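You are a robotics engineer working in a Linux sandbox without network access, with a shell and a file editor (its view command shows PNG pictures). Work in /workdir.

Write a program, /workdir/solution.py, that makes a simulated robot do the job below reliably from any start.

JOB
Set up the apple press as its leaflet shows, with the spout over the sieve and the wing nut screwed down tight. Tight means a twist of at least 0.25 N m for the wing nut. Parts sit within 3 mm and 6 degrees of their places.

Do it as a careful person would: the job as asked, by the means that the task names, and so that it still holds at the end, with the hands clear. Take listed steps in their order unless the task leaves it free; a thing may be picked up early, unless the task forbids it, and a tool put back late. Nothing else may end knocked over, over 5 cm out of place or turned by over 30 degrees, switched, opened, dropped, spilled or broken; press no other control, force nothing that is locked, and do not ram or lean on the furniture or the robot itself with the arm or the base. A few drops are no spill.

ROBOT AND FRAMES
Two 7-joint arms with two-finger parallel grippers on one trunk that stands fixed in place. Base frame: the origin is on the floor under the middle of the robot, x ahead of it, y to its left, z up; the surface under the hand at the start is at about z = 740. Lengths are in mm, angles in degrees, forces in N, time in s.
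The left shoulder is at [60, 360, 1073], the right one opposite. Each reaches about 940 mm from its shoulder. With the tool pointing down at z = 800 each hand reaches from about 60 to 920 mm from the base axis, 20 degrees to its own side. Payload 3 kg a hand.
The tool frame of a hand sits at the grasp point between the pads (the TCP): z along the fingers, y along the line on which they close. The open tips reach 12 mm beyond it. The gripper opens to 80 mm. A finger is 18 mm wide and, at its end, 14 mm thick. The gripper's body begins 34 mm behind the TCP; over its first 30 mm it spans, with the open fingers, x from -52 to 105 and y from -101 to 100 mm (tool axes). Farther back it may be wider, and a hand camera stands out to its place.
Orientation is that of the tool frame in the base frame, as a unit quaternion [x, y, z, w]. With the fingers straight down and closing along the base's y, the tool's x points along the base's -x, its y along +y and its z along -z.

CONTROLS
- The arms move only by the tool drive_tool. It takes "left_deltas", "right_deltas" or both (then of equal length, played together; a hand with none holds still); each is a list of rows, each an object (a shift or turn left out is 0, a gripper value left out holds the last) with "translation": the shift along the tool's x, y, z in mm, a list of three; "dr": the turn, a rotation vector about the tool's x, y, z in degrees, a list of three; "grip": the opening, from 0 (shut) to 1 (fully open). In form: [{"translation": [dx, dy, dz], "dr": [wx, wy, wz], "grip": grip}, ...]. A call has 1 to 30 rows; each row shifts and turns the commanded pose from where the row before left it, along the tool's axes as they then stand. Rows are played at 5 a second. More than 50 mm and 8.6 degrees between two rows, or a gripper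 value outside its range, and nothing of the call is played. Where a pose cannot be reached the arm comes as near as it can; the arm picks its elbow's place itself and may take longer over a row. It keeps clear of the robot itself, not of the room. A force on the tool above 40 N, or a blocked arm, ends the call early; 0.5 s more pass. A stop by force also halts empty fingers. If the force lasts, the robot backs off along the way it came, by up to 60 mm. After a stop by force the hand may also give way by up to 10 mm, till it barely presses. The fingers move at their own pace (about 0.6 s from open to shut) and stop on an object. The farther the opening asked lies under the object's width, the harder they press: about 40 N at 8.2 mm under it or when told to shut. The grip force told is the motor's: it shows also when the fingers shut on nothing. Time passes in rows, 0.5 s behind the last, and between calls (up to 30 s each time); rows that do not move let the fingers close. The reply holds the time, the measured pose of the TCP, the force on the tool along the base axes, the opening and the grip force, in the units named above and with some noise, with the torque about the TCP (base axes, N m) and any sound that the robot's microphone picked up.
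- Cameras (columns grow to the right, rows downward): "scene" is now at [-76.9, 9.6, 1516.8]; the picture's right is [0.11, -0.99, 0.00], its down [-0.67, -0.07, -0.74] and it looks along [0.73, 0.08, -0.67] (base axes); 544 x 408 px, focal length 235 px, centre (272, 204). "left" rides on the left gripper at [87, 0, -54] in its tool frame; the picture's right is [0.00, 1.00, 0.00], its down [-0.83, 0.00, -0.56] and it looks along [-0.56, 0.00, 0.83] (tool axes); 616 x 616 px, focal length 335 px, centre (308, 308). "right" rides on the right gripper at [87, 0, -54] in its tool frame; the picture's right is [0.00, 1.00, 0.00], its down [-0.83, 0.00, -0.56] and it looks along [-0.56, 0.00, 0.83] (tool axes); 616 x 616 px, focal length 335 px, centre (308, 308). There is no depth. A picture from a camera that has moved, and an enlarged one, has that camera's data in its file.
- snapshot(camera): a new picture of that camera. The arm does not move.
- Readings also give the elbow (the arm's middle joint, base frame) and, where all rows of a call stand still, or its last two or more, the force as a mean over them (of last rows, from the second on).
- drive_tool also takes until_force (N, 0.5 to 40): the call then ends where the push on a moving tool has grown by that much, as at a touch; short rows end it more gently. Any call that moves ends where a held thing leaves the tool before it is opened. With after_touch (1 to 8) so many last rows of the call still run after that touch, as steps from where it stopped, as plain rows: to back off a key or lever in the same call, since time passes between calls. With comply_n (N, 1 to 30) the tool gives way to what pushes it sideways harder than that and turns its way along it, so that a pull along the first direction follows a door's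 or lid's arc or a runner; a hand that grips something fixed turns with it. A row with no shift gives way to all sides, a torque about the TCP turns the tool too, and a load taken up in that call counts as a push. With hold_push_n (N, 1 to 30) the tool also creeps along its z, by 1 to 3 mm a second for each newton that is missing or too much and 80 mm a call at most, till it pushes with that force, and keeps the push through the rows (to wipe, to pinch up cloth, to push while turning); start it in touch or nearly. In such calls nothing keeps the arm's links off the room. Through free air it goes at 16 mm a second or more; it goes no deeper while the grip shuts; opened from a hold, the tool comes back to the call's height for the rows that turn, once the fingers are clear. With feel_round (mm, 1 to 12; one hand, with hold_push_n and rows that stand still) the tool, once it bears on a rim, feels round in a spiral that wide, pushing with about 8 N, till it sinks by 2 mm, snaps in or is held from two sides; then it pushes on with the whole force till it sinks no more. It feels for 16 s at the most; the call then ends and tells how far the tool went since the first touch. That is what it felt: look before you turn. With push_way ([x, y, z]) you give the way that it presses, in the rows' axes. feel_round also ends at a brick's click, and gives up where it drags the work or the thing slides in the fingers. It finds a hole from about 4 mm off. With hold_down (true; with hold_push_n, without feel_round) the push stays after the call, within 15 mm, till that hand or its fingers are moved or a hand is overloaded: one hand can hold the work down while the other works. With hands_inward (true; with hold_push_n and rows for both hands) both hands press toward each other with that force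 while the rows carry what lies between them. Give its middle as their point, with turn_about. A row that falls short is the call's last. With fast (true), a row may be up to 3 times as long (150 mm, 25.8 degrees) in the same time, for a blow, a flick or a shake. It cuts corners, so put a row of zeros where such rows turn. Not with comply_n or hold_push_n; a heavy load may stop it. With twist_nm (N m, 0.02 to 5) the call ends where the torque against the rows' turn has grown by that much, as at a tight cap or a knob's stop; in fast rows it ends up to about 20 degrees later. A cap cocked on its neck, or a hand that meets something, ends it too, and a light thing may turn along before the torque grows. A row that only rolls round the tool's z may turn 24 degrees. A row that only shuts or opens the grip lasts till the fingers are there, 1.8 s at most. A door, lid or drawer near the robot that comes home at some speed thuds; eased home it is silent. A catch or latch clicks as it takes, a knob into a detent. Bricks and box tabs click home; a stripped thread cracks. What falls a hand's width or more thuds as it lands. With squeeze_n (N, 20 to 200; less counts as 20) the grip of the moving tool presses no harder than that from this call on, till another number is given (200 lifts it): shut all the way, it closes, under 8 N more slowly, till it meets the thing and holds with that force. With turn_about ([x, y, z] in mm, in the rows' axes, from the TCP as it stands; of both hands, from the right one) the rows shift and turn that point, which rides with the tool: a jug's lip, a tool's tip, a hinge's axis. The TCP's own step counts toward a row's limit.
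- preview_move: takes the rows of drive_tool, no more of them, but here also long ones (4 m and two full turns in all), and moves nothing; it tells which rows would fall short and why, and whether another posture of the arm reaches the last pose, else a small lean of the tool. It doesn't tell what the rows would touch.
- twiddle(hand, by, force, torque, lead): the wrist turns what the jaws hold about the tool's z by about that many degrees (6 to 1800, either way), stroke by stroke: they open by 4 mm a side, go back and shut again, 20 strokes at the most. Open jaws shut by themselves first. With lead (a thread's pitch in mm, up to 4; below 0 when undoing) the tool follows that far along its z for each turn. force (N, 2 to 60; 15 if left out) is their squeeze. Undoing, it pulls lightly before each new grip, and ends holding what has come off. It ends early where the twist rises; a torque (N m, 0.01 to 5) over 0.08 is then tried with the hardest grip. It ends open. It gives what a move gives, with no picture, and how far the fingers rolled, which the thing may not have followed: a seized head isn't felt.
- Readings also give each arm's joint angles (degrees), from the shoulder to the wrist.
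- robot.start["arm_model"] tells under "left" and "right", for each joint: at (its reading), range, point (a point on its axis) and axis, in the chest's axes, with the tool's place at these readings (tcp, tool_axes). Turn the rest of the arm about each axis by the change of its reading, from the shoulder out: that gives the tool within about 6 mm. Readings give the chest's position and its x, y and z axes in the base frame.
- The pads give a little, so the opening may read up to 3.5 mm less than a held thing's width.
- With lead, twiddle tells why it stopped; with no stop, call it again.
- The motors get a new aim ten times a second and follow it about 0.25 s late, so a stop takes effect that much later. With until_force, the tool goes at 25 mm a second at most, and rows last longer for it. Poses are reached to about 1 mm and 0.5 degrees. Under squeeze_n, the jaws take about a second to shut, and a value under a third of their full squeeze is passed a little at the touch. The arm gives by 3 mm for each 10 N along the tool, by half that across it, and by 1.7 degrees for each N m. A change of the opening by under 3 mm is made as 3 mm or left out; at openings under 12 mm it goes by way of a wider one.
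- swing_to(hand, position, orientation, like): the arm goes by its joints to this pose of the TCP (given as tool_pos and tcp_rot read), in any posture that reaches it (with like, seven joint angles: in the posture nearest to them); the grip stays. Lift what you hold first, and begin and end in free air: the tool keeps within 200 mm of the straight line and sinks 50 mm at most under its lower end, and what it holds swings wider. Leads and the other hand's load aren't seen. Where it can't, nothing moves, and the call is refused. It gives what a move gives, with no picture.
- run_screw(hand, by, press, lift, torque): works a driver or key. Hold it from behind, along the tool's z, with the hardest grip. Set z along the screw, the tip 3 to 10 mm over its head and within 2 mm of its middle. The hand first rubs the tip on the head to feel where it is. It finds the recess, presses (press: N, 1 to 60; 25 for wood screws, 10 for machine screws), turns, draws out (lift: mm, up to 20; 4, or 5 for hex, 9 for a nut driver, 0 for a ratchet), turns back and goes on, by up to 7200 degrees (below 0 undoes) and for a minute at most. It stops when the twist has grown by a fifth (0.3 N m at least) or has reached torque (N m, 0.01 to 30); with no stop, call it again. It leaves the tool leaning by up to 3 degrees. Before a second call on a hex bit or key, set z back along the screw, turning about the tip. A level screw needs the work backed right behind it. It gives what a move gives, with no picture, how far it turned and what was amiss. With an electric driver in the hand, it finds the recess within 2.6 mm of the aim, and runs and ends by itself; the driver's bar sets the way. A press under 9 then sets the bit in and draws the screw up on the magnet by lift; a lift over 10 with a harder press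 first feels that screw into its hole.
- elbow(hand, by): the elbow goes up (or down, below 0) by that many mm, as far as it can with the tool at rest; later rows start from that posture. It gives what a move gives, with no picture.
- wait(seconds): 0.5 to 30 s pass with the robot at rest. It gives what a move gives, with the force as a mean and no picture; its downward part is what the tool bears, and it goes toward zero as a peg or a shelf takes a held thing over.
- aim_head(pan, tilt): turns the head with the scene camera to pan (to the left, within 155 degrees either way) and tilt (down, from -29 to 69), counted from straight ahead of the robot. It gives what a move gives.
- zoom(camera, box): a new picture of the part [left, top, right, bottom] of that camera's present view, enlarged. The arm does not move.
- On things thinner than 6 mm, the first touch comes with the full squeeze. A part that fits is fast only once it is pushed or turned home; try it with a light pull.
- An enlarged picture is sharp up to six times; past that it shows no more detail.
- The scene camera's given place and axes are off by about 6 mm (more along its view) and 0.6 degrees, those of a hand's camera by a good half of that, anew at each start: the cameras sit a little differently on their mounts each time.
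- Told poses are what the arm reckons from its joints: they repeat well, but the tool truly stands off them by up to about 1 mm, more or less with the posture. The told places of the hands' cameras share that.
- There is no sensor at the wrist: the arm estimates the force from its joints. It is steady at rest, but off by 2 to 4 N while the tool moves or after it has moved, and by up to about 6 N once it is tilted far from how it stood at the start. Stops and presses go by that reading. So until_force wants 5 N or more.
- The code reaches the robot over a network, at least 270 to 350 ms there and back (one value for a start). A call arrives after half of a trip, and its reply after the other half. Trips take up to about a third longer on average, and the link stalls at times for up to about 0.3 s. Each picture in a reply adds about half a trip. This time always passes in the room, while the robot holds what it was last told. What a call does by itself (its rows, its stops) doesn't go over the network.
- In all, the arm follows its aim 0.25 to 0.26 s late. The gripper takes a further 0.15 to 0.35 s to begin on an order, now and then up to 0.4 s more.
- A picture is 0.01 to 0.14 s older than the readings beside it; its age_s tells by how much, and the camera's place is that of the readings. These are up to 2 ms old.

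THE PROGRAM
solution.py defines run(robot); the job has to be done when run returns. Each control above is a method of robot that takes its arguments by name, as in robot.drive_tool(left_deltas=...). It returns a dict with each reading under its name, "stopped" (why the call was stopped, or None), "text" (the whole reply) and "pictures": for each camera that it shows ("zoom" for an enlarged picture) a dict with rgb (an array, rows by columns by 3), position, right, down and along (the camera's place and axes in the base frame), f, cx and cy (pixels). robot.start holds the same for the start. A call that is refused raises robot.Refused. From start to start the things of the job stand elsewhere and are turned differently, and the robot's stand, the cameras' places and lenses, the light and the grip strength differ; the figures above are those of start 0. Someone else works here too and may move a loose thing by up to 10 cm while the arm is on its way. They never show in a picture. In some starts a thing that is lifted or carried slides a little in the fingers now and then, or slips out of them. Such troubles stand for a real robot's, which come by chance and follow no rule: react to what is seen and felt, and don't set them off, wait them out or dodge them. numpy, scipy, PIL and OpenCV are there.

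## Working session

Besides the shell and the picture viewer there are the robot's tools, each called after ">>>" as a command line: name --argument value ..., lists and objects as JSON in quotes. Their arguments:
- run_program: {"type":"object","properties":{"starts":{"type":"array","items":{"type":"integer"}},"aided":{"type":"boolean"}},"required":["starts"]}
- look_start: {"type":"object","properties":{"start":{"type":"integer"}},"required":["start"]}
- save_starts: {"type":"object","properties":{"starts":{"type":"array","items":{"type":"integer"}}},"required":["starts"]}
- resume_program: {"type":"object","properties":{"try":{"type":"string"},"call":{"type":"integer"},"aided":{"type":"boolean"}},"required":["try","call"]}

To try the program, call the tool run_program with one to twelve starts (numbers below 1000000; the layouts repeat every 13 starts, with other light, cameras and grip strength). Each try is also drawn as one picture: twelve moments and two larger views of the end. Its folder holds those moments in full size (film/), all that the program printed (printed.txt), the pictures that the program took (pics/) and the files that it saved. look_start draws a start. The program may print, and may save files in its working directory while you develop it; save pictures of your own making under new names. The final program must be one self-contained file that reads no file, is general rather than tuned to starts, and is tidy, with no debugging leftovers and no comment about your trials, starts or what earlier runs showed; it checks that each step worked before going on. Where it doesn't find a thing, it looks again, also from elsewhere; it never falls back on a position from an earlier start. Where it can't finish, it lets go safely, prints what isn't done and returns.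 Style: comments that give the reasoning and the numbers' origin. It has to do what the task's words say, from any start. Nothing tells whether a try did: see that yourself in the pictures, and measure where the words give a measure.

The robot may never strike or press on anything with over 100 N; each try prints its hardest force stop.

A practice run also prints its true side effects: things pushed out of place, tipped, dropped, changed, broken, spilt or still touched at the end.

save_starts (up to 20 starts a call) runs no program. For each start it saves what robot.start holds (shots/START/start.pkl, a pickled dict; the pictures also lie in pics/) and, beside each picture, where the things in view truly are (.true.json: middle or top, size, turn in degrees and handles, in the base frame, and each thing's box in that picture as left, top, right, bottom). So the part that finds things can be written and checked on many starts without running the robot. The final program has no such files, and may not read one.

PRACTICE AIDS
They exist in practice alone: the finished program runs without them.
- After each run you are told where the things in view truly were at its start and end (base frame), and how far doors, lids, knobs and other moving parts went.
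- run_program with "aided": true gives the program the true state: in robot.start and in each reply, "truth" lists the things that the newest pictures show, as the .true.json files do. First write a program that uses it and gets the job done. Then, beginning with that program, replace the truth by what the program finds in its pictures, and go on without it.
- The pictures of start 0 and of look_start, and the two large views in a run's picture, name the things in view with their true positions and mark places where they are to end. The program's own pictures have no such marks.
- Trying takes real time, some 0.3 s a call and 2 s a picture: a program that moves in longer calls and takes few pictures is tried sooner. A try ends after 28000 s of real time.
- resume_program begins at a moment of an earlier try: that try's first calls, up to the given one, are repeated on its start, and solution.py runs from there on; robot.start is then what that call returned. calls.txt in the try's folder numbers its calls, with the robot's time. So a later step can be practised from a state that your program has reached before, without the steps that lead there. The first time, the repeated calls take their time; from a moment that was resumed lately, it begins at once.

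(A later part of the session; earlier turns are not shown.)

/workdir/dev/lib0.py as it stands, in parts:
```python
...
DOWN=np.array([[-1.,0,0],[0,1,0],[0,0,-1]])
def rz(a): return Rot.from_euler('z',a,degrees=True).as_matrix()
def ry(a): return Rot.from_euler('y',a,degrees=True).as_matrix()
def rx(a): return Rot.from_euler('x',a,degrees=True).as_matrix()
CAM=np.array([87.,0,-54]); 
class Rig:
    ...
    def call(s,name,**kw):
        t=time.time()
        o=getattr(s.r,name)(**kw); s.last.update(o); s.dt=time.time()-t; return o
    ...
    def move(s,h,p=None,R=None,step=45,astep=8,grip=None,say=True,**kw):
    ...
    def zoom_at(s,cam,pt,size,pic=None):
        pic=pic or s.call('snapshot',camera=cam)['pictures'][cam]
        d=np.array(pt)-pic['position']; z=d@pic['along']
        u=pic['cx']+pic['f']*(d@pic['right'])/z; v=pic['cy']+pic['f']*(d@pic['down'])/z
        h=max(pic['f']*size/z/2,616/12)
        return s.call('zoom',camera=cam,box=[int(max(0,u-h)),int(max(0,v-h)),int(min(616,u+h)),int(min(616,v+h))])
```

>>> run_program --starts '[0]' --aided true

```text
start 0: the program ran to its end; ended at 7 s after 9 calls; force stops 0; side effects: none; picture: runs/004_start0/film.png
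truly, at the start (base frame, mm): press stand middle [657.0, 27.0, 873.0], turned -89.0 degrees; juice beaker middle [592.0, 168.0, 765.0], turned -175.0 degrees; juice sieve middle [576.0, 280.0, 753.0], turned -87.0 degrees; drip pan middle [747.0, 256.0, 751.0], turned 79.0 degrees; slatted cage middle [761.0, -158.0, 780.0], turned -16.0 degrees; apple pulp bag middle [638.0, 513.0, 776.0], turned -144.0 degrees; half-moon board middle [703.0, -326.0, 756.0], turned -89.0 degrees; apple pulp bag middle [833.0, 457.0, 776.0], turned -78.0 degrees; half-moon board middle [902.0, -286.0, 756.0], turned 115.0 degrees; pressing block middle [506.0, -28.0, 750.0], turned 89.0 degrees; pressing block middle [853.0, -28.0, 750.0], turned -32.0 degrees; pressing block middle [581.0, -236.0, 750.0], turned -11.0 degrees; pressing block middle [921.0, -165.0, 750.0], turned 107.0 degrees; pressure plate middle [615.0, -357.0, 750.0], turned 101.0 degrees; wing nut middle [520.0, 455.0, 755.0], turned 87.0 degrees
truly, at the end (base frame, mm): press stand middle [657.0, 27.0, 873.0], turned -89.0 degrees; juice beaker middle [592.0, 168.0, 765.0], turned -175.0 degrees; juice sieve middle [576.0, 280.0, 753.0], turned -87.0 degrees; drip pan middle [747.0, 256.0, 751.0], turned 79.0 degrees; slatted cage middle [761.0, -158.0, 780.0], turned -16.0 degrees; apple pulp bag middle [638.0, 513.0, 776.0], turned -144.0 degrees; half-moon board middle [703.0, -326.0, 756.0], turned -89.0 degrees; apple pulp bag middle [833.0, 457.0, 776.0], turned -78.0 degrees; half-moon board middle [902.0, -286.0, 756.0], turned 115.0 degrees; pressing block middle [506.0, -28.0, 750.0], turned 89.0 degrees; pressing block middle [853.0, -28.0, 750.0], turned -32.0 degrees; pressing block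 middle [581.0, -236.0, 750.0], turned -11.0 degrees; pressing block middle [921.0, -165.0, 750.0], turned 107.0 degrees; pressure plate middle [615.0, -357.0, 750.0], turned 101.0 degrees; wing nut middle [520.0, 455.0, 755.0], turned 87.0 degrees; press leaflet middle [1036.0, 110.0, 873.0], turned -87.0 degrees
right to [ 640.  -60. 1130.] err [-0.5  0.2  0.1] aerr [-0.2  0.1  0. ] F [0.2, -0.5, 0.7] open 79.9 stop None pics [] t 1.9
clock: 1.9
left_tool_pos: [611.2, 283.3, 1054.5]
left_tcp_rot: [0.0, 1.0, 0.0, 0.0]
left_wrist_force: [1.4, 0.1, 0.2]
left_ft_torque: [0.01, 0.06, 0.03]
left_opening: 79.9
left_grasp_force: 0.1
left_joint angles: [4.4, 2.5, 3.5, 118.1, -0.2, 59.5, 8.0]
left_elbow: [155.1, 348.1, 1385.2]
right_tool_pos: [639.5, -59.8, 1130.1]
right_tcp_rot: [0.0, 1.0, -0.002, -0.001]
right_wrist_force: [0.2, -0.5, 0.7]
right_ft_torque: [-0.01, -0.22, 0.16]
right_opening: 79.9
right_grasp_force: 0.1
right_joint angles: [16.6, 17.7, 12.9, 86.7, -4.1, 76.3, 29.9]
right_elbow: [220.1, -292.9, 1350.1]
right joints allow a turn about the tool's z of: [90.0, -260.0]
chest position: [-0.3, -0.2, 1073.0]
chest axes: [[1.0, 0.0001, 0.0001], [-0.0001, 1.0, 0.0002], [-0.0001, -0.0002, 1.0]]
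head pan, tilt: [6.3, 42.4]
dict_keys(['stopped', 'text', 'clock', 'left_tool_pos', 'left_tcp_rot', 'left_wrist_force', 'left_ft_torque', 'left_opening', 'left_grasp_force', 'left_joint angles', 'left_elbow', 'right_tool_pos', 'right_tcp_rot', 'right_wrist_force', 'right_ft_torque', 'right_opening', 'right_grasp_force', 'right_joint angles', 'right_elbow', "right joints allow a turn about the tool's z of", 'chest position', 'chest axes', 'head pan, tilt', 'truth', 'pictures'])
right to [ 740.  -20. 1100.] err [ 0.  -0.5  1. ] aerr [ 0.5 -0.   0. ] F [-0.3, 0.2, 0.2] open 79.9 stop None pics [] t 3.5
0.48352909088134766
```

```bash
cd /workdir; ls runs/004_start0/pics; cat > dev/mont.py <<'E'
import sys
from PIL import Image, ImageDraw
def mont(files,out,cols=3,size=None,rot=0):
    ims=[Image.open(f).convert('RGB').rotate(rot) for f in files]
    if size: ims=[i.resize((size,int(size*i.height/i.width)),Image.LANCZOS) for i in ims]
    w=max(i.width for i in ims);h=max(i.height for i in ims)
    W=Image.new('RGB',(w*min(cols,len(ims)),h*((len(ims)+cols-1)//cols)))
    for k,i in enumerate(ims):
        ImageDraw.Draw(i).text((3,3),files[k].split('/')[-1],fill=(255,255,0))
        W.paste(i,(w*(k%cols),h*(k//cols)))
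    W.save(out)
if __name__=='__main__':
    cols,size,rot=map(int,sys.argv[1:4])
    mont(sys.argv[4:],'/tmp/m.png',cols,size or None,rot)
E
cd runs/004_start0/pics; python3 /workdir/dev/mont.py 3 0 180 $(ls *zoom.png | sed -n '1p;3p;5p') $(ls *zoom.png | sed -n '2p;4p;6p')
```

```text
000_left.json
000_left.png
000_right.json
000_right.png
000_scene.json
000_scene.png
003_right.json
003_right.png
004_zoom.json
004_zoom.png
005_zoom.json
005_zoom.png
006_zoom.json
006_zoom.png
008_zoom.json
008_zoom.png
009_zoom.json
009_zoom.png
010_zoom.json
010_zoom.png
```

View /tmp/m.png

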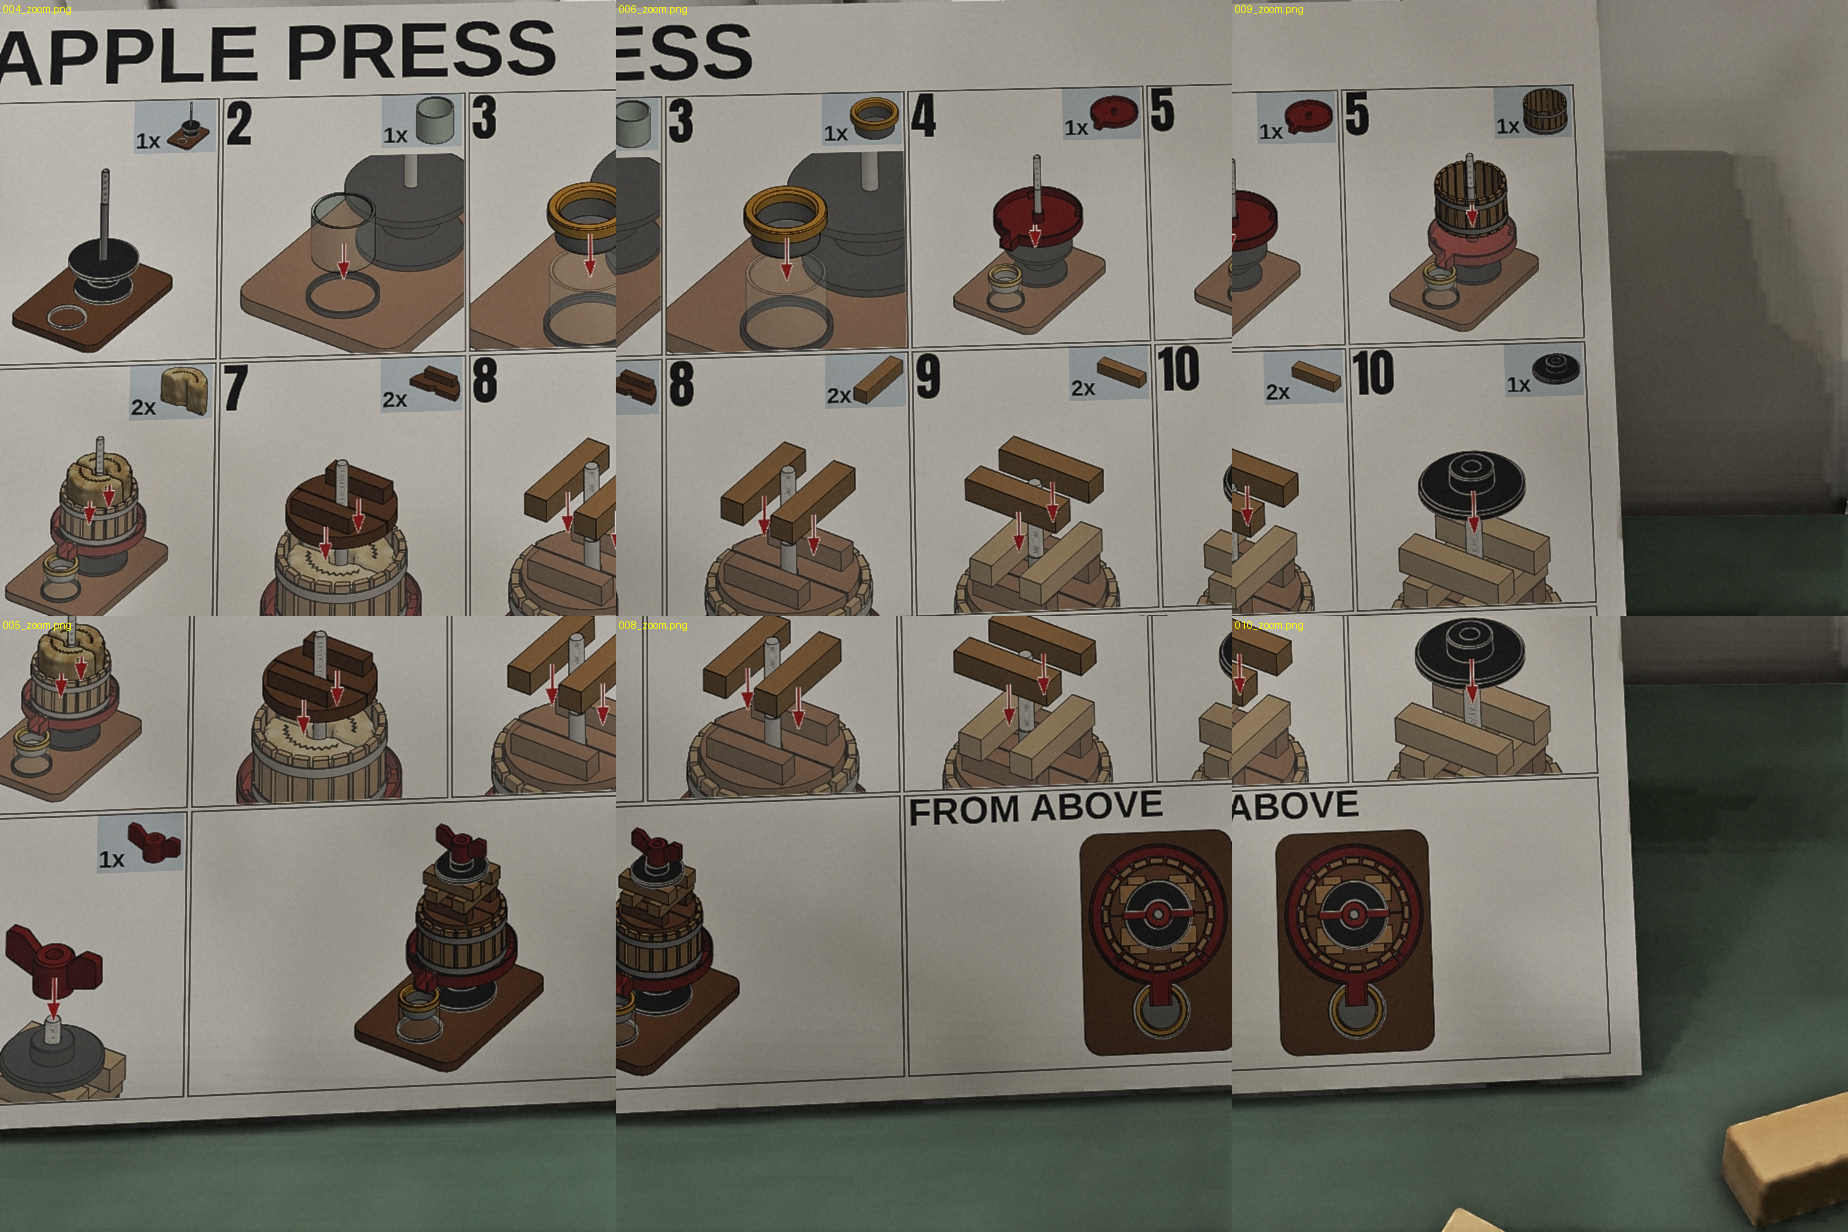

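```bash
cd /workdir; cat dev/lib0.py > solution.py; cat >> solution.py <<'E'
def run(robot):
    g=Rig(robot)
    o=g.move('right',[640,-60,1130],DOWN@ry(0))
    o=g.move('right',[800,-20,1100],ry(-25)@DOWN)
    o=g.move('right',[880,20,960],ry(-25)@DOWN)
    p=g.call('snapshot',camera='right')['pictures']['right']
    for pt,s in (([975,-20,790],90),([975,125,790],90),([1005,115,865],90),([1005,30,865],90),([1005,-50,865],90),([1005,195,865],90)):
        g.zoom_at('right',pt,s,p)
E
```

```text
(no output)
```

>>> run_program --starts '[0]'

```text
start 0: the program ran to its end; ended at 9 s after 10 calls; force stops 0; side effects: none; picture: runs/005_start0/film.png
truly, at the start (base frame, mm): press stand middle [657.0, 27.0, 873.0], turned -89.0 degrees; juice beaker middle [592.0, 168.0, 765.0], turned -175.0 degrees; juice sieve middle [576.0, 280.0, 753.0], turned -87.0 degrees; drip pan middle [747.0, 256.0, 751.0], turned 79.0 degrees; slatted cage middle [761.0, -158.0, 780.0], turned -16.0 degrees; apple pulp bag middle [638.0, 513.0, 776.0], turned -144.0 degrees; half-moon board middle [703.0, -326.0, 756.0], turned -89.0 degrees; apple pulp bag middle [833.0, 457.0, 776.0], turned -78.0 degrees; half-moon board middle [902.0, -286.0, 756.0], turned 115.0 degrees; pressing block middle [506.0, -28.0, 750.0], turned 89.0 degrees; pressing block middle [853.0, -28.0, 750.0], turned -32.0 degrees; pressing block middle [581.0, -236.0, 750.0], turned -11.0 degrees; pressing block middle [921.0, -165.0, 750.0], turned 107.0 degrees; pressure plate middle [615.0, -357.0, 750.0], turned 101.0 degrees; wing nut middle [520.0, 455.0, 755.0], turned 87.0 degrees
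truly, at the end (base frame, mm): press stand middle [657.0, 27.0, 873.0], turned -89.0 degrees; juice beaker middle [592.0, 168.0, 765.0], turned -175.0 degrees; juice sieve middle [576.0, 280.0, 753.0], turned -87.0 degrees; drip pan middle [747.0, 256.0, 751.0], turned 79.0 degrees; slatted cage middle [761.0, -158.0, 780.0], turned -16.0 degrees; apple pulp bag middle [638.0, 513.0, 776.0], turned -144.0 degrees; apple pulp bag middle [833.0, 457.0, 776.0], turned -78.0 degrees; half-moon board middle [902.0, -286.0, 756.0], turned 115.0 degrees; pressing block middle [506.0, -28.0, 750.0], turned 89.0 degrees; pressing block middle [853.0, -28.0, 750.0], turned -32.0 degrees; pressing block middle [581.0, -236.0, 750.0], turned -11.0 degrees; pressing block middle [921.0, -165.0, 750.0], turned 107.0 degrees; wing nut middle [520.0, 455.0, 755.0], turned 87.0 degrees; press leaflet middle [1036.0, 110.0, 873.0], turned -87.0 degrees
right to [ 640.  -60. 1130.] err [-0.7  0.7 -0.2] aerr [-0.2  0.1  0. ] F [0.1, -0.3, 0.7] open 79.9 stop None pics [] t 1.9
right to [ 800.  -20. 1100.] err [ 0.  -0.3  1.5] aerr [ 0.3  0.3 -0.2] F [-0.5, 0.2, 0.2] open 79.9 stop None pics [] t 3.5
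right to [880.  20. 960.] err [-25.2 -13.   44.4] aerr [ 0.4 -0.2 -0.1] F [0.6, 0.4, 0.4] open 79.9 stop None pics [] t 5.2
```

```bash
cd /workdir; cd $(ls -d runs/* | tail -1)/pics; ls; python3 /workdir/dev/mont.py 3 0 180 $(ls *right.png | tail -1) *zoom.png
```

```text
000_left.json
000_left.png
000_right.json
000_right.png
000_scene.json
000_scene.png
005_right.json
005_right.png
006_zoom.json
006_zoom.png
007_zoom.json
007_zoom.png
008_zoom.json
008_zoom.png
009_zoom.json
009_zoom.png
010_zoom.json
010_zoom.png
011_zoom.json
011_zoom.png
```

View /tmp/m.png

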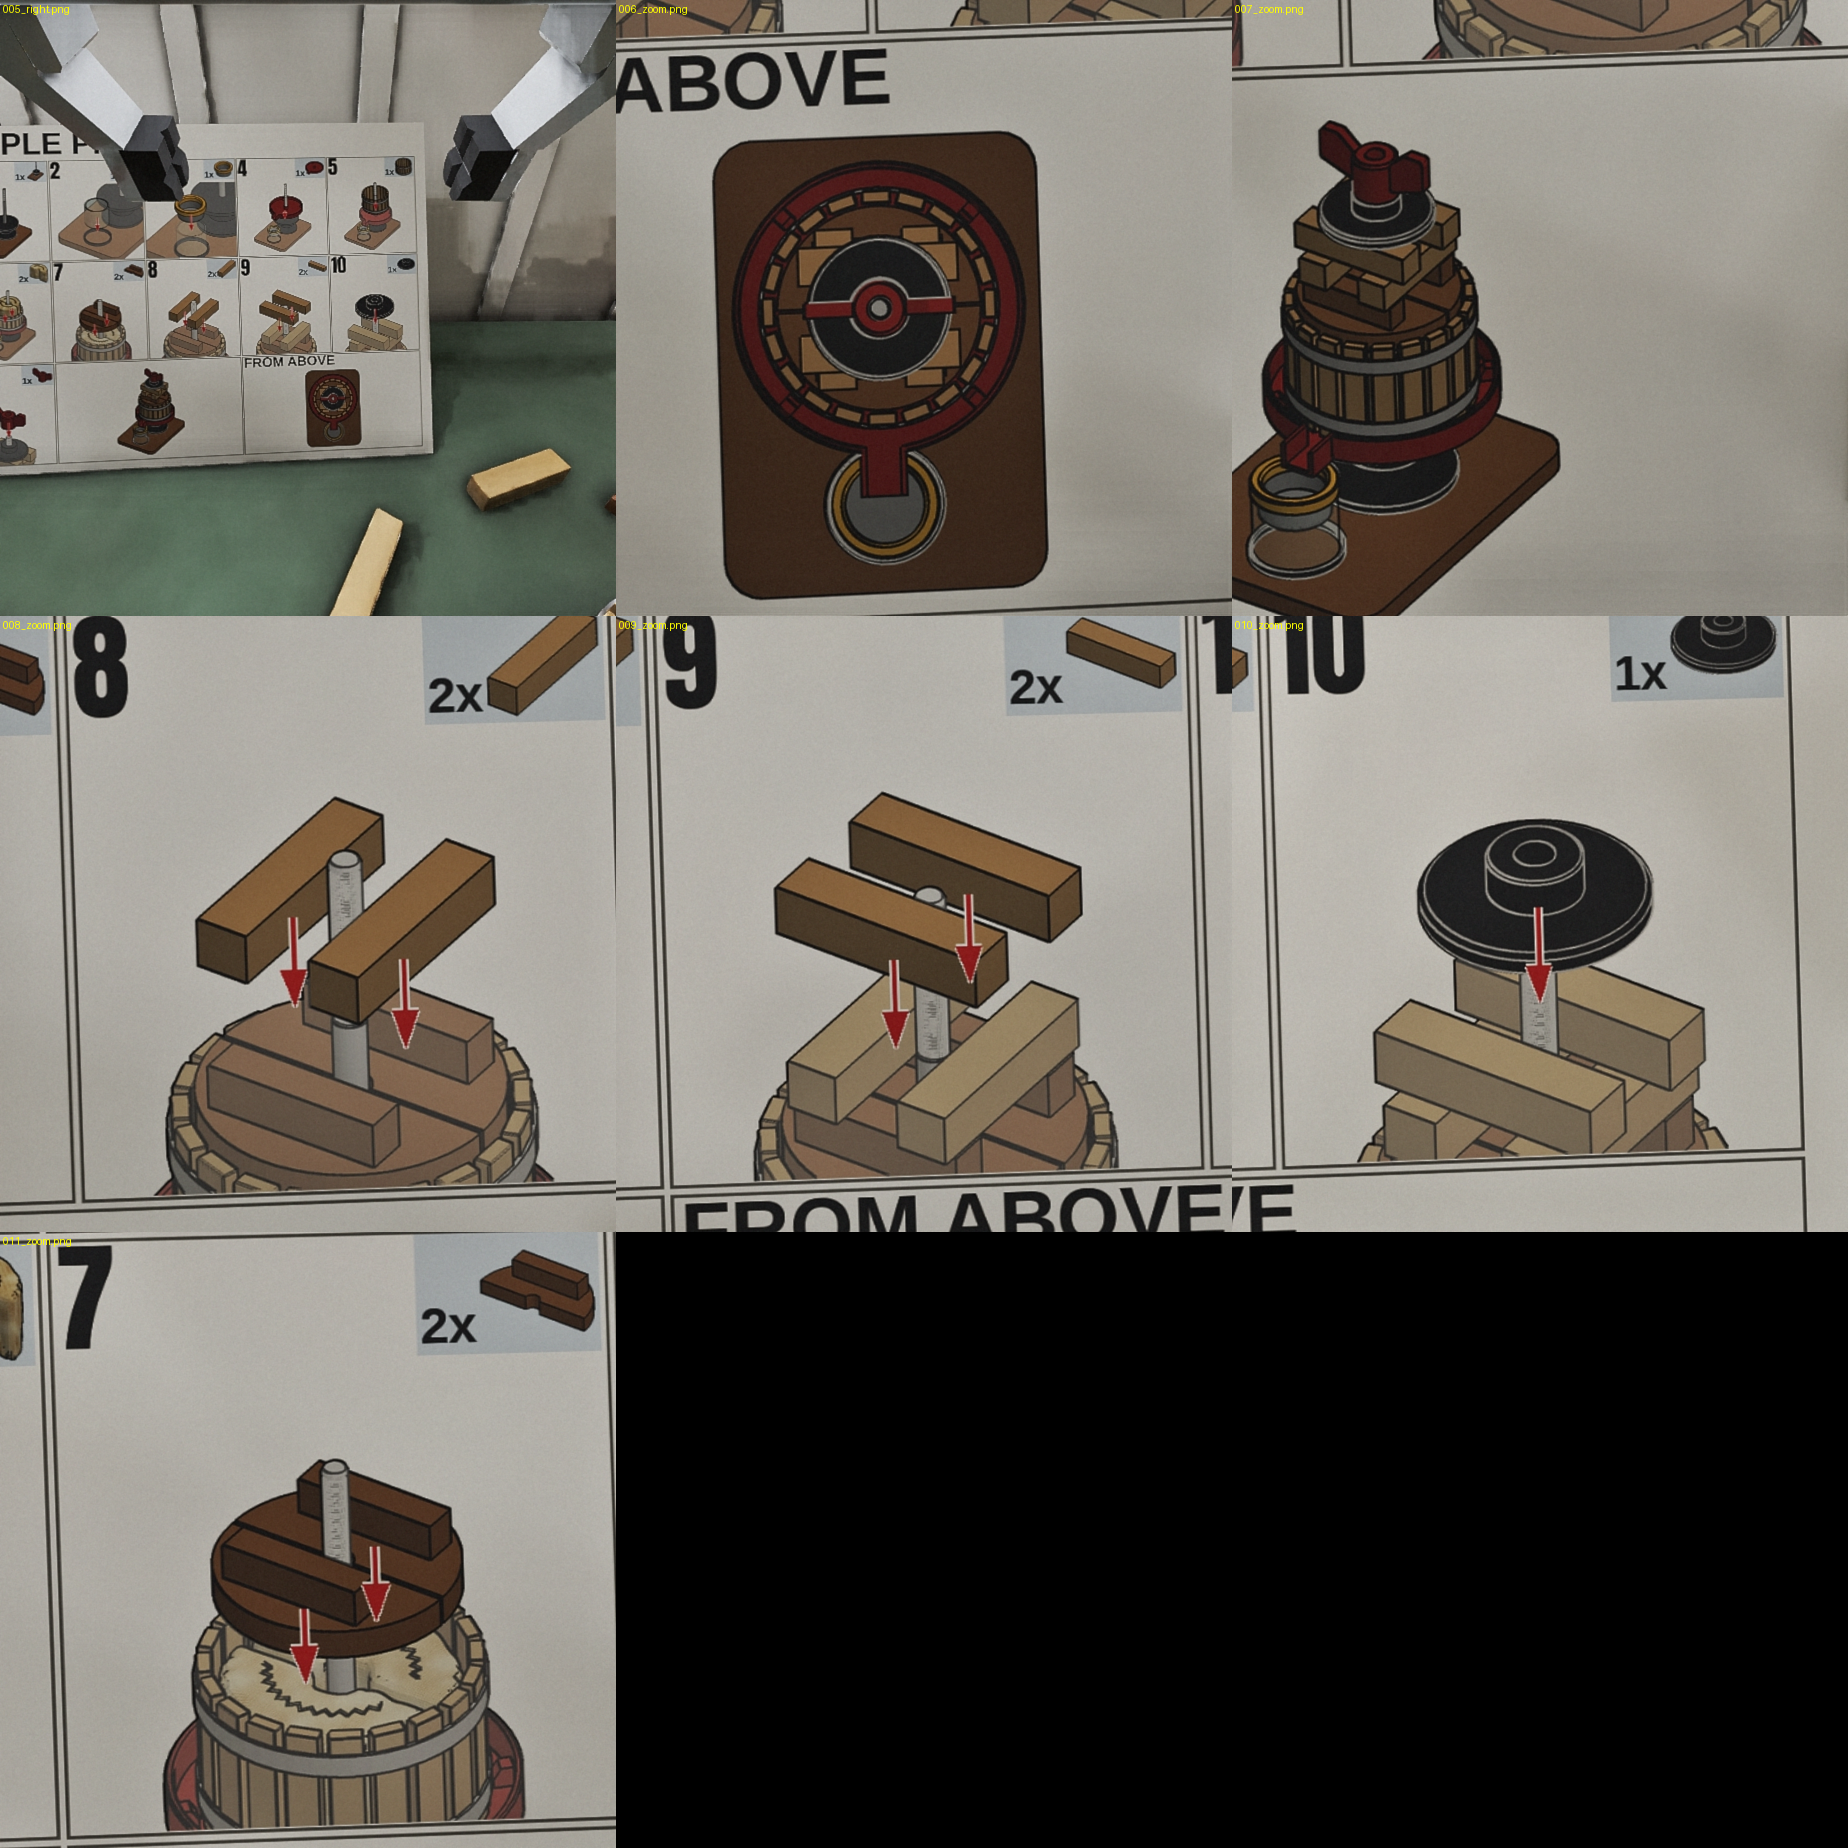

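```bash
cd /workdir; cat dev/lib0.py > solution.py; cat >> solution.py <<'E'
def run(robot):
    g=Rig(robot)
    # right hand poses for the left camera, which looks level
    Rl=rz(-90)@ry(-50)@DOWN
    o=g.move('left',[560,330,1130],Rl,astep=8)
    o=g.move('right',[560,-130,1120],DOWN)
    for yaw in (0,-90,-180):
        o=g.move('right',[560,-130,1120],rz(yaw+1)@DOWN)
        print(o['text'])
        g.zoom_at('left',[560,-130,1200],320)
    o=g.move('right',[560,-130,1120],rz(-90)@DOWN)
    o=g.move('right',[560,-130,1120],rz(0)@DOWN)
    o=g.move('right',[560,-130,1120],rz(88)@DOWN)
    g.zoom_at('left',[560,-130,1200],320)
    o=g.move('right',[560,-130,1120],rz(0)@DOWN)
    o=g.move('right',[560,-80,1200],rx(90)@DOWN)
    g.zoom_at('left',[560,-130,1200],320)
E
```

```text
(no output)
```

>>> run_program --starts '[0]' --aided true

```text
start 0: the program ran to its end; ended at 34 s after 20 calls; force stops 0; side effects: none; picture: runs/006_start0/film.png
truly, at the start (base frame, mm): press stand middle [657.0, 27.0, 873.0], turned -89.0 degrees; juice beaker middle [592.0, 168.0, 765.0], turned -175.0 degrees; juice sieve middle [576.0, 280.0, 753.0], turned -87.0 degrees; drip pan middle [747.0, 256.0, 751.0], turned 79.0 degrees; slatted cage middle [761.0, -158.0, 780.0], turned -16.0 degrees; apple pulp bag middle [638.0, 513.0, 776.0], turned -144.0 degrees; half-moon board middle [703.0, -326.0, 756.0], turned -89.0 degrees; apple pulp bag middle [833.0, 457.0, 776.0], turned -78.0 degrees; half-moon board middle [902.0, -286.0, 756.0], turned 115.0 degrees; pressing block middle [506.0, -28.0, 750.0], turned 89.0 degrees; pressing block middle [853.0, -28.0, 750.0], turned -32.0 degrees; pressing block middle [581.0, -236.0,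 750.0], turned -11.0 degrees; pressing block middle [921.0, -165.0, 750.0], turned 107.0 degrees; pressure plate middle [615.0, -357.0, 750.0], turned 101.0 degrees; wing nut middle [520.0, 455.0, 755.0], turned 87.0 degrees
truly, at the end (base frame, mm): press stand middle [657.0, 27.0, 873.0], turned -89.0 degrees; juice beaker middle [592.0, 168.0, 765.0], turned -175.0 degrees; juice sieve middle [576.0, 280.0, 753.0], turned -87.0 degrees; drip pan middle [747.0, 256.0, 751.0], turned 79.0 degrees; slatted cage middle [761.0, -158.0, 780.0], turned -16.0 degrees; apple pulp bag middle [638.0, 513.0, 776.0], turned -144.0 degrees; half-moon board middle [703.0, -326.0, 756.0], turned -89.0 degrees; apple pulp bag middle [833.0, 457.0, 776.0], turned -78.0 degrees; half-moon board middle [902.0, -286.0, 756.0], turned 115.0 degrees; pressing block middle [506.0, -28.0, 750.0], turned 89.0 degrees; pressing block middle [853.0, -28.0, 750.0], turned -32.0 degrees; pressing block middle [581.0, -236.0, 750.0], turned -11.0 degrees; pressing block middle [921.0, -165.0, 750.0], turned 107.0 degrees; pressure plate middle [615.0, -357.0, 750.0], turned 101.0 degrees; wing nut middle [520.0, 455.0, 755.0], turned 87.0 degrees
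0.1
left_tool_pos: [559.9, 329.7, 1129.8]
left_tcp_rot: [0.64, 0.64, -0.3, 0.3]
left_wrist_force: [1.2, 0.9, -1.5]
left_ft_torque: [-0.37, 0.11, -0.07]
left_opening: 79.9
left_grasp_force: 0.1
left_joint angles: [3.7, -5.1, -16.6, 121.9, 47.8, 81.6, -118.2]
left_elbow: [112.0, 379.9, 1395.1]
right_tool_pos: [559.7, -129.8, 1120.2]
right_tcp_rot: [0.701, 0.713, 0.001, -0.001]
right_wrist_force: [1.1, -1.1, -0.6]
right_ft_torque: [0.23, -0.1, 0.07]
right_opening: 79.9
right_grasp_force: 0.1
right_joint angles: [11.2, -1.5, 13.3, 112.9, 0.5, 68.5, 113.5]
right_elbow: [127.0, -327.0, 1391.2]
right joints allow a turn about the tool's z of: [0.0, -320.0]
chest position: [-0.2, -0.0, 1073.0]
chest axes: [[1.0, 0.0, 0.0], [0.0, 1.0, 0.0], [0.0, 0.0, 1.0]]
head pan, tilt: [6.3, 42.4]
right to [ 560. -130. 1120.] err [-0.3  0.3 -0.2] aerr [ 0.1 -0.2 37.1] F [-0.2, 0.8, -0.5] open 79.9 stop None pics [] t 16.4
clock: 16.4
left_tool_pos: [560.0, 330.0, 1129.8]
left_tcp_rot: [0.64, 0.64, -0.3, 0.3]
left_wrist_force: [1.1, 2.1, -1.6]
left_ft_torque: [-0.24, 0.05, 0.09]
left_opening: 79.9
left_grasp_force: 0.1
left_joint angles: [3.7, -5.1, -16.6, 121.9, 47.8, 81.6, -118.2]
left_elbow: [112.0, 379.9, 1395.1]
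right_tool_pos: [559.7, -129.7, 1119.8]
right_tcp_rot: [0.945, 0.326, 0.002, -0.001]
right_wrist_force: [-0.2, 0.8, -0.5]
right_ft_torque: [-0.11, -0.23, 0.07]
right_opening: 79.9
right_grasp_force: 0.2
right_joint angles: [-98.4, -96.9, 52.3, 106.0, 86.5, 128.0, 118.7]
right_elbow: [171.0, -53.1, 1085.1]
right hand out of reach, approached as far as the arm can: row 8 (row 8: joint 2, 7 at its end (1 is at the shoulder); short by 0.0 mm and 7.0 degrees)
right joints allow a turn about the tool's z of: [0.0, -330.0]
chest position: [-0.1, 0.1, 1073.0]
chest axes: [[1.0, 0.0001, -0.0001], [-0.0001, 1.0, 0.0], [0.0001, 0.0, 1.0]]
head pan, tilt: [6.3, 42.4]
right to [ 560. -130. 1120.] err [-0.2 -0.7  0. ] aerr [0.1 0.2 0.3] F [0.1, 0.8, -0.3] open 79.9 stop None pics [] t 19.6
right to [ 560. -130. 1120.] err [0.5 0.2 0.4] aerr [ 0.  -0.2 -0.1] F [-1.1, -0.2, -0.3] open 79.9 stop None pics [] t 22.8
right to [ 560. -130. 1120.] err [0.8 0.6 0. ] aerr [-0.5  0.2 -0.1] F [0.3, 0.9, -0.6] open 79.9 stop None pics [] t 26.0
right to [ 560. -130. 1120.] err [-0.1 -0.6  0.3] aerr [ 0.2 -0.2 -0.3] F [-1.1, -0.4, 0.7] open 79.9 stop None pics [] t 30.0
right to [ 560.  -80. 1200.] err [-0.3  0.3  0.2] aerr [0.1 0.1 0.4] F [-0.8, 2.5, -0.2] open 79.9 stop None pics [] t 33.2
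```

```bash
cd /workdir; cd $(ls -d runs/* | tail -1)/pics; ls; python3 /workdir/dev/mont.py 3 0 180 *zoom.png
```

```text
000_left.json
000_left.png
000_right.json
000_right.png
000_scene.json
000_scene.png
005_left.json
005_left.png
006_zoom.json
006_zoom.png
008_left.json
008_left.png
009_zoom.json
009_zoom.png
012_left.json
012_left.png
013_zoom.json
013_zoom.png
018_left.json
018_left.png
019_zoom.json
019_zoom.png
023_left.json
023_left.png
024_zoom.json
024_zoom.png
```

View /tmp/m.png

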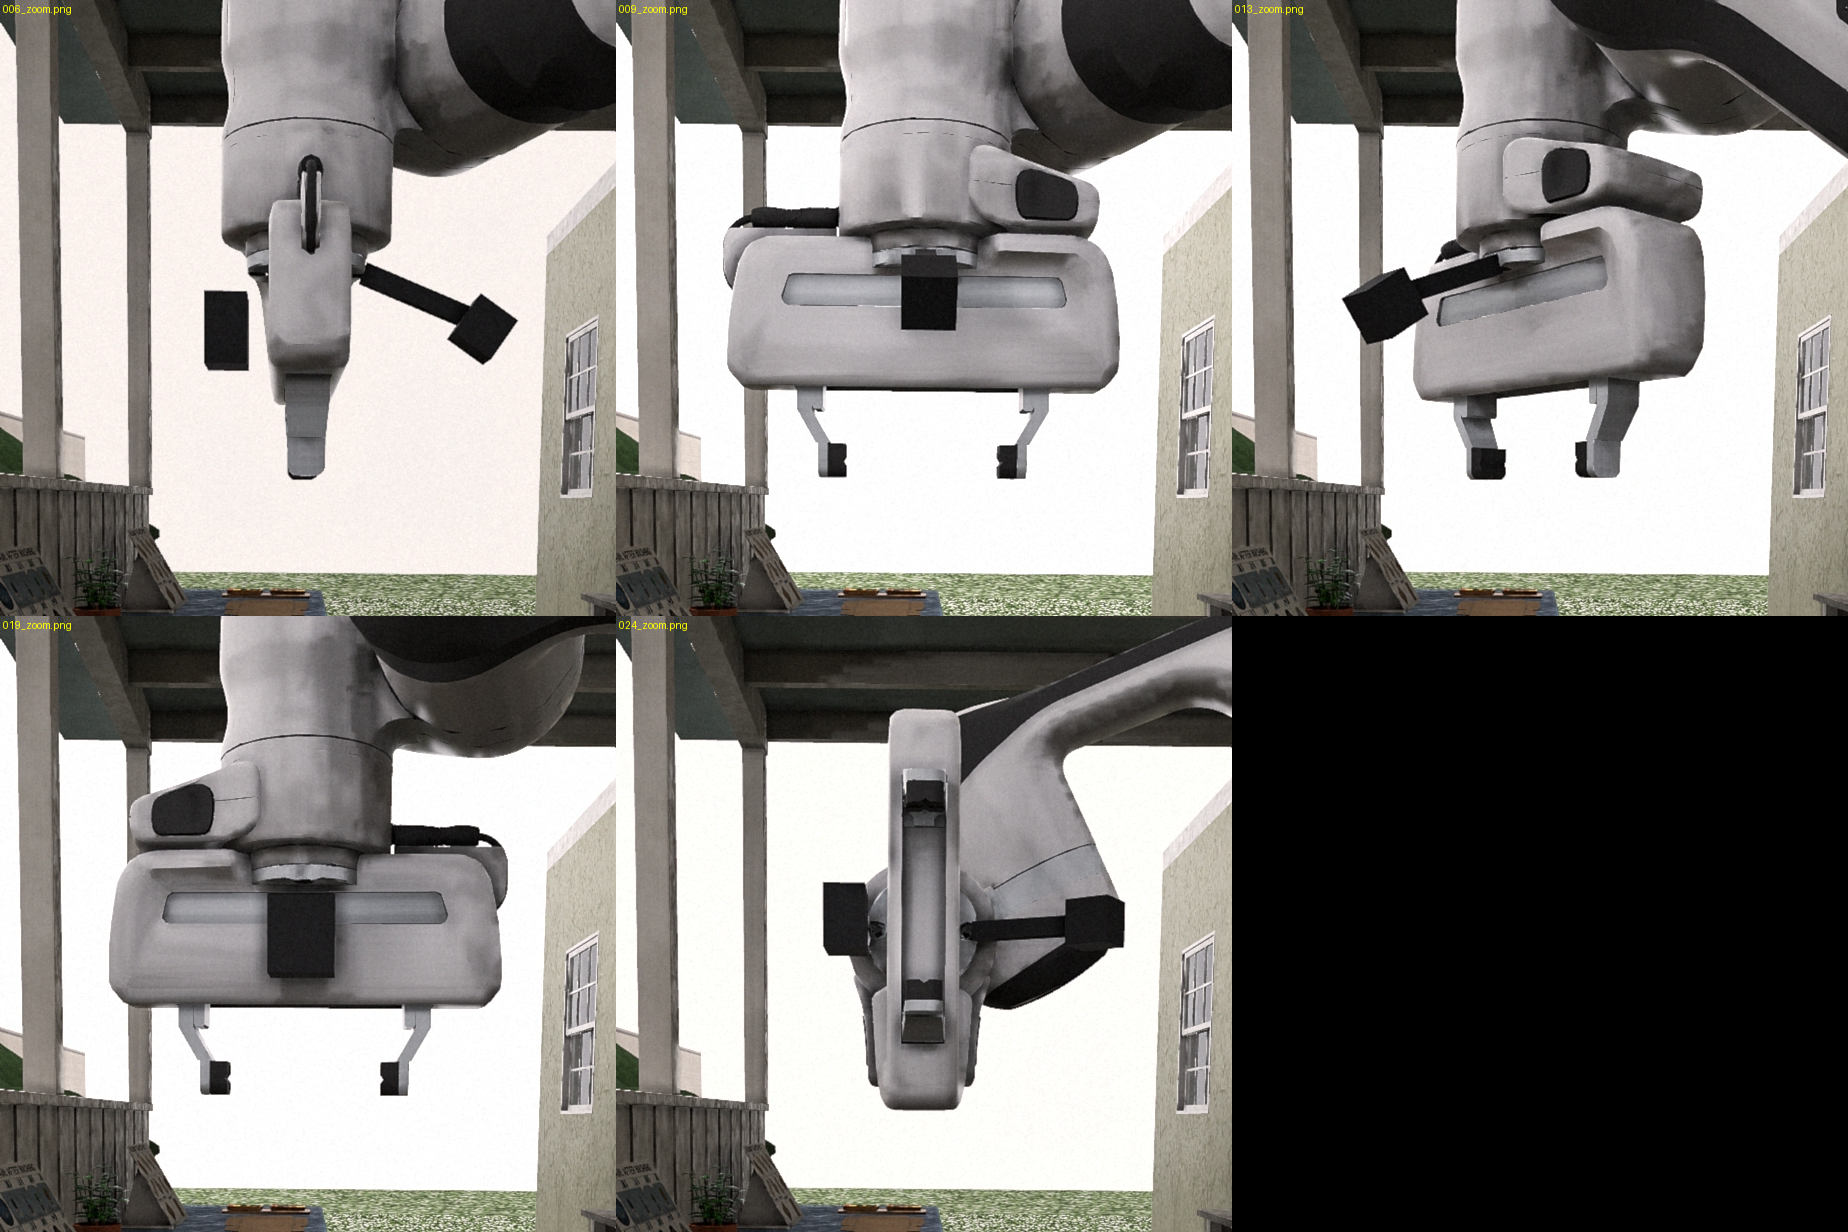

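```bash
cd /workdir; cat >> dev/lib0.py <<'E'
def view(g,h,pt,dist,elev,az=0,size=150,tag=''):
    a=rz(az)@ry(elev-55.8)@DOWN
    along=a@np.array([-.5625,0,.8268])
    p=np.array(pt)-along*dist-a@CAM
    g.move(h,p,a)
    o=g.zoom_at(h,pt,size)
    return o
E
cat dev/lib0.py > solution.py; cat >> solution.py <<'E'
def run(robot):
    g=Rig(robot); t=time.time()
    for pt,s in (([592,168,765],90),([576,280,753],90),([520,455,755],110),([638,513,776],140),([747,256,751],210),([833,457,776],140)):
        view(g,'left',pt,330,90,0,s)
        view(g,'left',pt,330,40,0,s)
    g.move('left',[560,400,1100],DOWN)
    for pt,s in (([615,-357,750],110),([703,-326,756],140),([761,-158,780],180),([581,-236,750],120)):
        view(g,'right',pt,330,90,0,s)
        view(g,'right',pt,330,40,0,s)
    g.move('right',[560,-100,1130],DOWN)
    view(g,'right',[657,27,752],480,90,0,290)
    view(g,'right',[657,27,860],420,40,60,330)
    view(g,'right',[687,27,860],420,15,60,300)
    p=g.call('snapshot',camera='right')['pictures']['right']
    g.zoom_at('right',[687,27,980],80,p)
    g.zoom_at('right',[687,27,800],140,p)
    print(time.time()-t)
E
```

```text
(no output)
```

>>> run_program --starts '[0]' --aided true

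```text
start 0: the program ran to its end; ended at 88 s after 74 calls; force stops 0; side effects: none; picture: runs/007_start0/film.png
truly, at the start (base frame, mm): press stand middle [657.0, 27.0, 873.0], turned -89.0 degrees; juice beaker middle [592.0, 168.0, 765.0], turned -175.0 degrees; juice sieve middle [576.0, 280.0, 753.0], turned -87.0 degrees; drip pan middle [747.0, 256.0, 751.0], turned 79.0 degrees; slatted cage middle [761.0, -158.0, 780.0], turned -16.0 degrees; apple pulp bag middle [638.0, 513.0, 776.0], turned -144.0 degrees; half-moon board middle [703.0, -326.0, 756.0], turned -89.0 degrees; apple pulp bag middle [833.0, 457.0, 776.0], turned -78.0 degrees; half-moon board middle [902.0, -286.0, 756.0], turned 115.0 degrees; pressing block middle [506.0, -28.0, 750.0], turned 89.0 degrees; pressing block middle [853.0, -28.0, 750.0], turned -32.0 degrees; pressing block middle [581.0, -236.0, 750.0], turned -11.0 degrees; pressing block middle [921.0, -165.0, 750.0], turned 107.0 degrees; pressure plate middle [615.0, -357.0, 750.0], turned 101.0 degrees; wing nut middle [520.0, 455.0, 755.0], turned 87.0 degrees
truly, at the end (base frame, mm): press stand middle [657.0, 27.0, 873.0], turned -89.0 degrees; juice beaker middle [592.0, 168.0, 765.0], turned -175.0 degrees; juice sieve middle [576.0, 280.0, 753.0], turned -87.0 degrees; drip pan middle [747.0, 256.0, 751.0], turned 79.0 degrees; slatted cage middle [761.0, -158.0, 780.0], turned -16.0 degrees; apple pulp bag middle [638.0, 513.0, 776.0], turned -144.0 degrees; half-moon board middle [703.0, -326.0, 756.0], turned -89.0 degrees; apple pulp bag middle [833.0, 457.0, 776.0], turned -78.0 degrees; half-moon board middle [902.0, -286.0, 756.0], turned 115.0 degrees; pressing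 block middle [506.0, -28.0, 750.0], turned 89.0 degrees; pressing block middle [853.0, -28.0, 750.0], turned -32.0 degrees; pressing block middle [581.0, -236.0, 750.0], turned -11.0 degrees; pressing block middle [921.0, -165.0, 750.0], turned 107.0 degrees; pressure plate middle [615.0, -357.0, 750.0], turned 101.0 degrees; wing nut middle [520.0, 455.0, 755.0], turned 87.0 degrees
9.9 stop None pics [] t 21.3
left to [ 679.4  513.  1012.4] err [-1.   0.1  1.3] aerr [ 0.   0.1 -0.3] F [1.4, -0.3, 0.7] open 79.9 stop None pics [] t 25.8
left to [483.5 513.  959.7] err [ 1.9 -1.2 -2. ] aerr [-0.   0.1  0.3] F [0.8, 3.0, -0.4] open 79.9 stop None pics [] t 29.9
left to [788.4 256.  987.4] err [-42.2  34.   -4.1] aerr [ 0.1 -7.1 -0. ] F [1.9, 0.4, -1.6] open 79.9 stop None pics [] t 34.0
left to [592.5 256.  934.7] err [-1.1  0.5  1.5] aerr [-0.3  0.2 -0.2] F [2.0, -0.4, -0.3] open 79.9 stop None pics [] t 37.7
left to [ 874.4  457.  1012.4] err [-93.  -66.1 -25.1] aerr [  0.3 -16.3   0. ] F [0.9, 1.1, -3.6] open 79.9 stop None pics [] t 41.8
left to [678.5 457.  959.7] err [-0.5 -0.2 -0.1] aerr [-0.4 -0.2 -0.4] F [4.2, -0.3, 0.8] open 79.9 stop None pics [] t 44.8
left to [ 560.  400. 1100.] err [ 0.  -1.1 -0.2] aerr [ 0.5 -0.1  0.3] F [4.4, 3.7, -0.3] open 79.9 stop None pics [] t 47.6
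right to [ 656.4 -357.   986.4] err [ 0.4 -0.4  1.8] aerr [ 0.1 -0.1 -0.1] F [-0.6, 0.5, 1.8] open 79.9 stop None pics [] t 49.4
right to [ 460.5 -357.   933.7] err [-0.8 -0.2 -0.8] aerr [-0.   0.1  0.2] F [0.9, -0.1, 0.3] open 79.9 stop None pics [] t 52.8
right to [ 744.4 -326.   992.4] err [-13.1  -1.6  -4.3] aerr [-0.  -2.5 -0.1] F [-0.1, 1.1, -0.5] open 79.9 stop None pics [] t 56.5
right to [ 548.5 -326.   939.7] err [-1.  -0.3  1.5] aerr [-0.  -0.1  0.1] F [0.6, -0.9, -0.7] open 79.9 stop None pics [] t 60.0
right to [ 802.4 -158.  1016.4] err [-57.7 -38.5 -18.8] aerr [  0.  -11.1   0. ] F [-0.8, 0.2, -0.2] open 79.9 stop None pics [] t 63.5
right to [ 606.5 -158.   963.7] err [-0.6 -0.7 -0.1] aerr [-0.1 -0.2 -0.1] F [0.8, -0.4, -0.2] open 79.9 stop None pics [] t 66.6
right to [ 622.4 -236.   986.4] err [1.1 0.7 0.7] aerr [0.1 0.2 0.1] F [-0.4, 0.9, 0.1] open 79.9 stop None pics [] t 70.0
right to [ 426.5 -236.   933.7] err [-0.9 -0.5 -1.3] aerr [ 0.1 -0.4 -0.1] F [0.9, -0.5, -0.4] open 79.9 stop None pics [] t 73.2
right to [ 560. -100. 1130.] err [ 1.7  1.6 -0.3] aerr [-0.3  0.3  0.3] F [-0.8, 0.4, -0.1] open 79.9 stop None pics [] t 76.3
right to [ 698.4   27.  1138.4] err [-51.9 -47.1  -3.1] aerr [ -0.1 -12.6   0.1] F [-0.4, 0.7, -0.6] open 79.9 stop None pics [] t 78.5
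right to [ 545.3 -166.5 1101.5] err [-0.3 -0.4 -1.3] aerr [ 0.1 -0.5 -0.2] F [0.5, 0.4, -0.8] open 79.9 stop None pics [] t 82.6
right to [ 534.7 -236.8  984.5] err [-0.2  0.4  0.9] aerr [ 0.3 -0.   0. ] F [0.5, 1.5, -0.8] open 79.9 stop None pics [] t 85.2
42.489935874938965
```

```bash
cd /workdir; cd $(ls -d runs/* | tail -1)/pics; ls *zoom.png; python3 /workdir/dev/mont.py 3 0 180 $(ls *zoom.png | sed -n 1,6p)
```

```text
003_zoom.png
007_zoom.png
010_zoom.png
014_zoom.png
017_zoom.png
021_zoom.png
024_zoom.png
028_zoom.png
032_zoom.png
035_zoom.png
039_zoom.png
042_zoom.png
047_zoom.png
051_zoom.png
054_zoom.png
058_zoom.png
061_zoom.png
065_zoom.png
068_zoom.png
072_zoom.png
077_zoom.png
080_zoom.png
084_zoom.png
086_zoom.png
087_zoom.png
```

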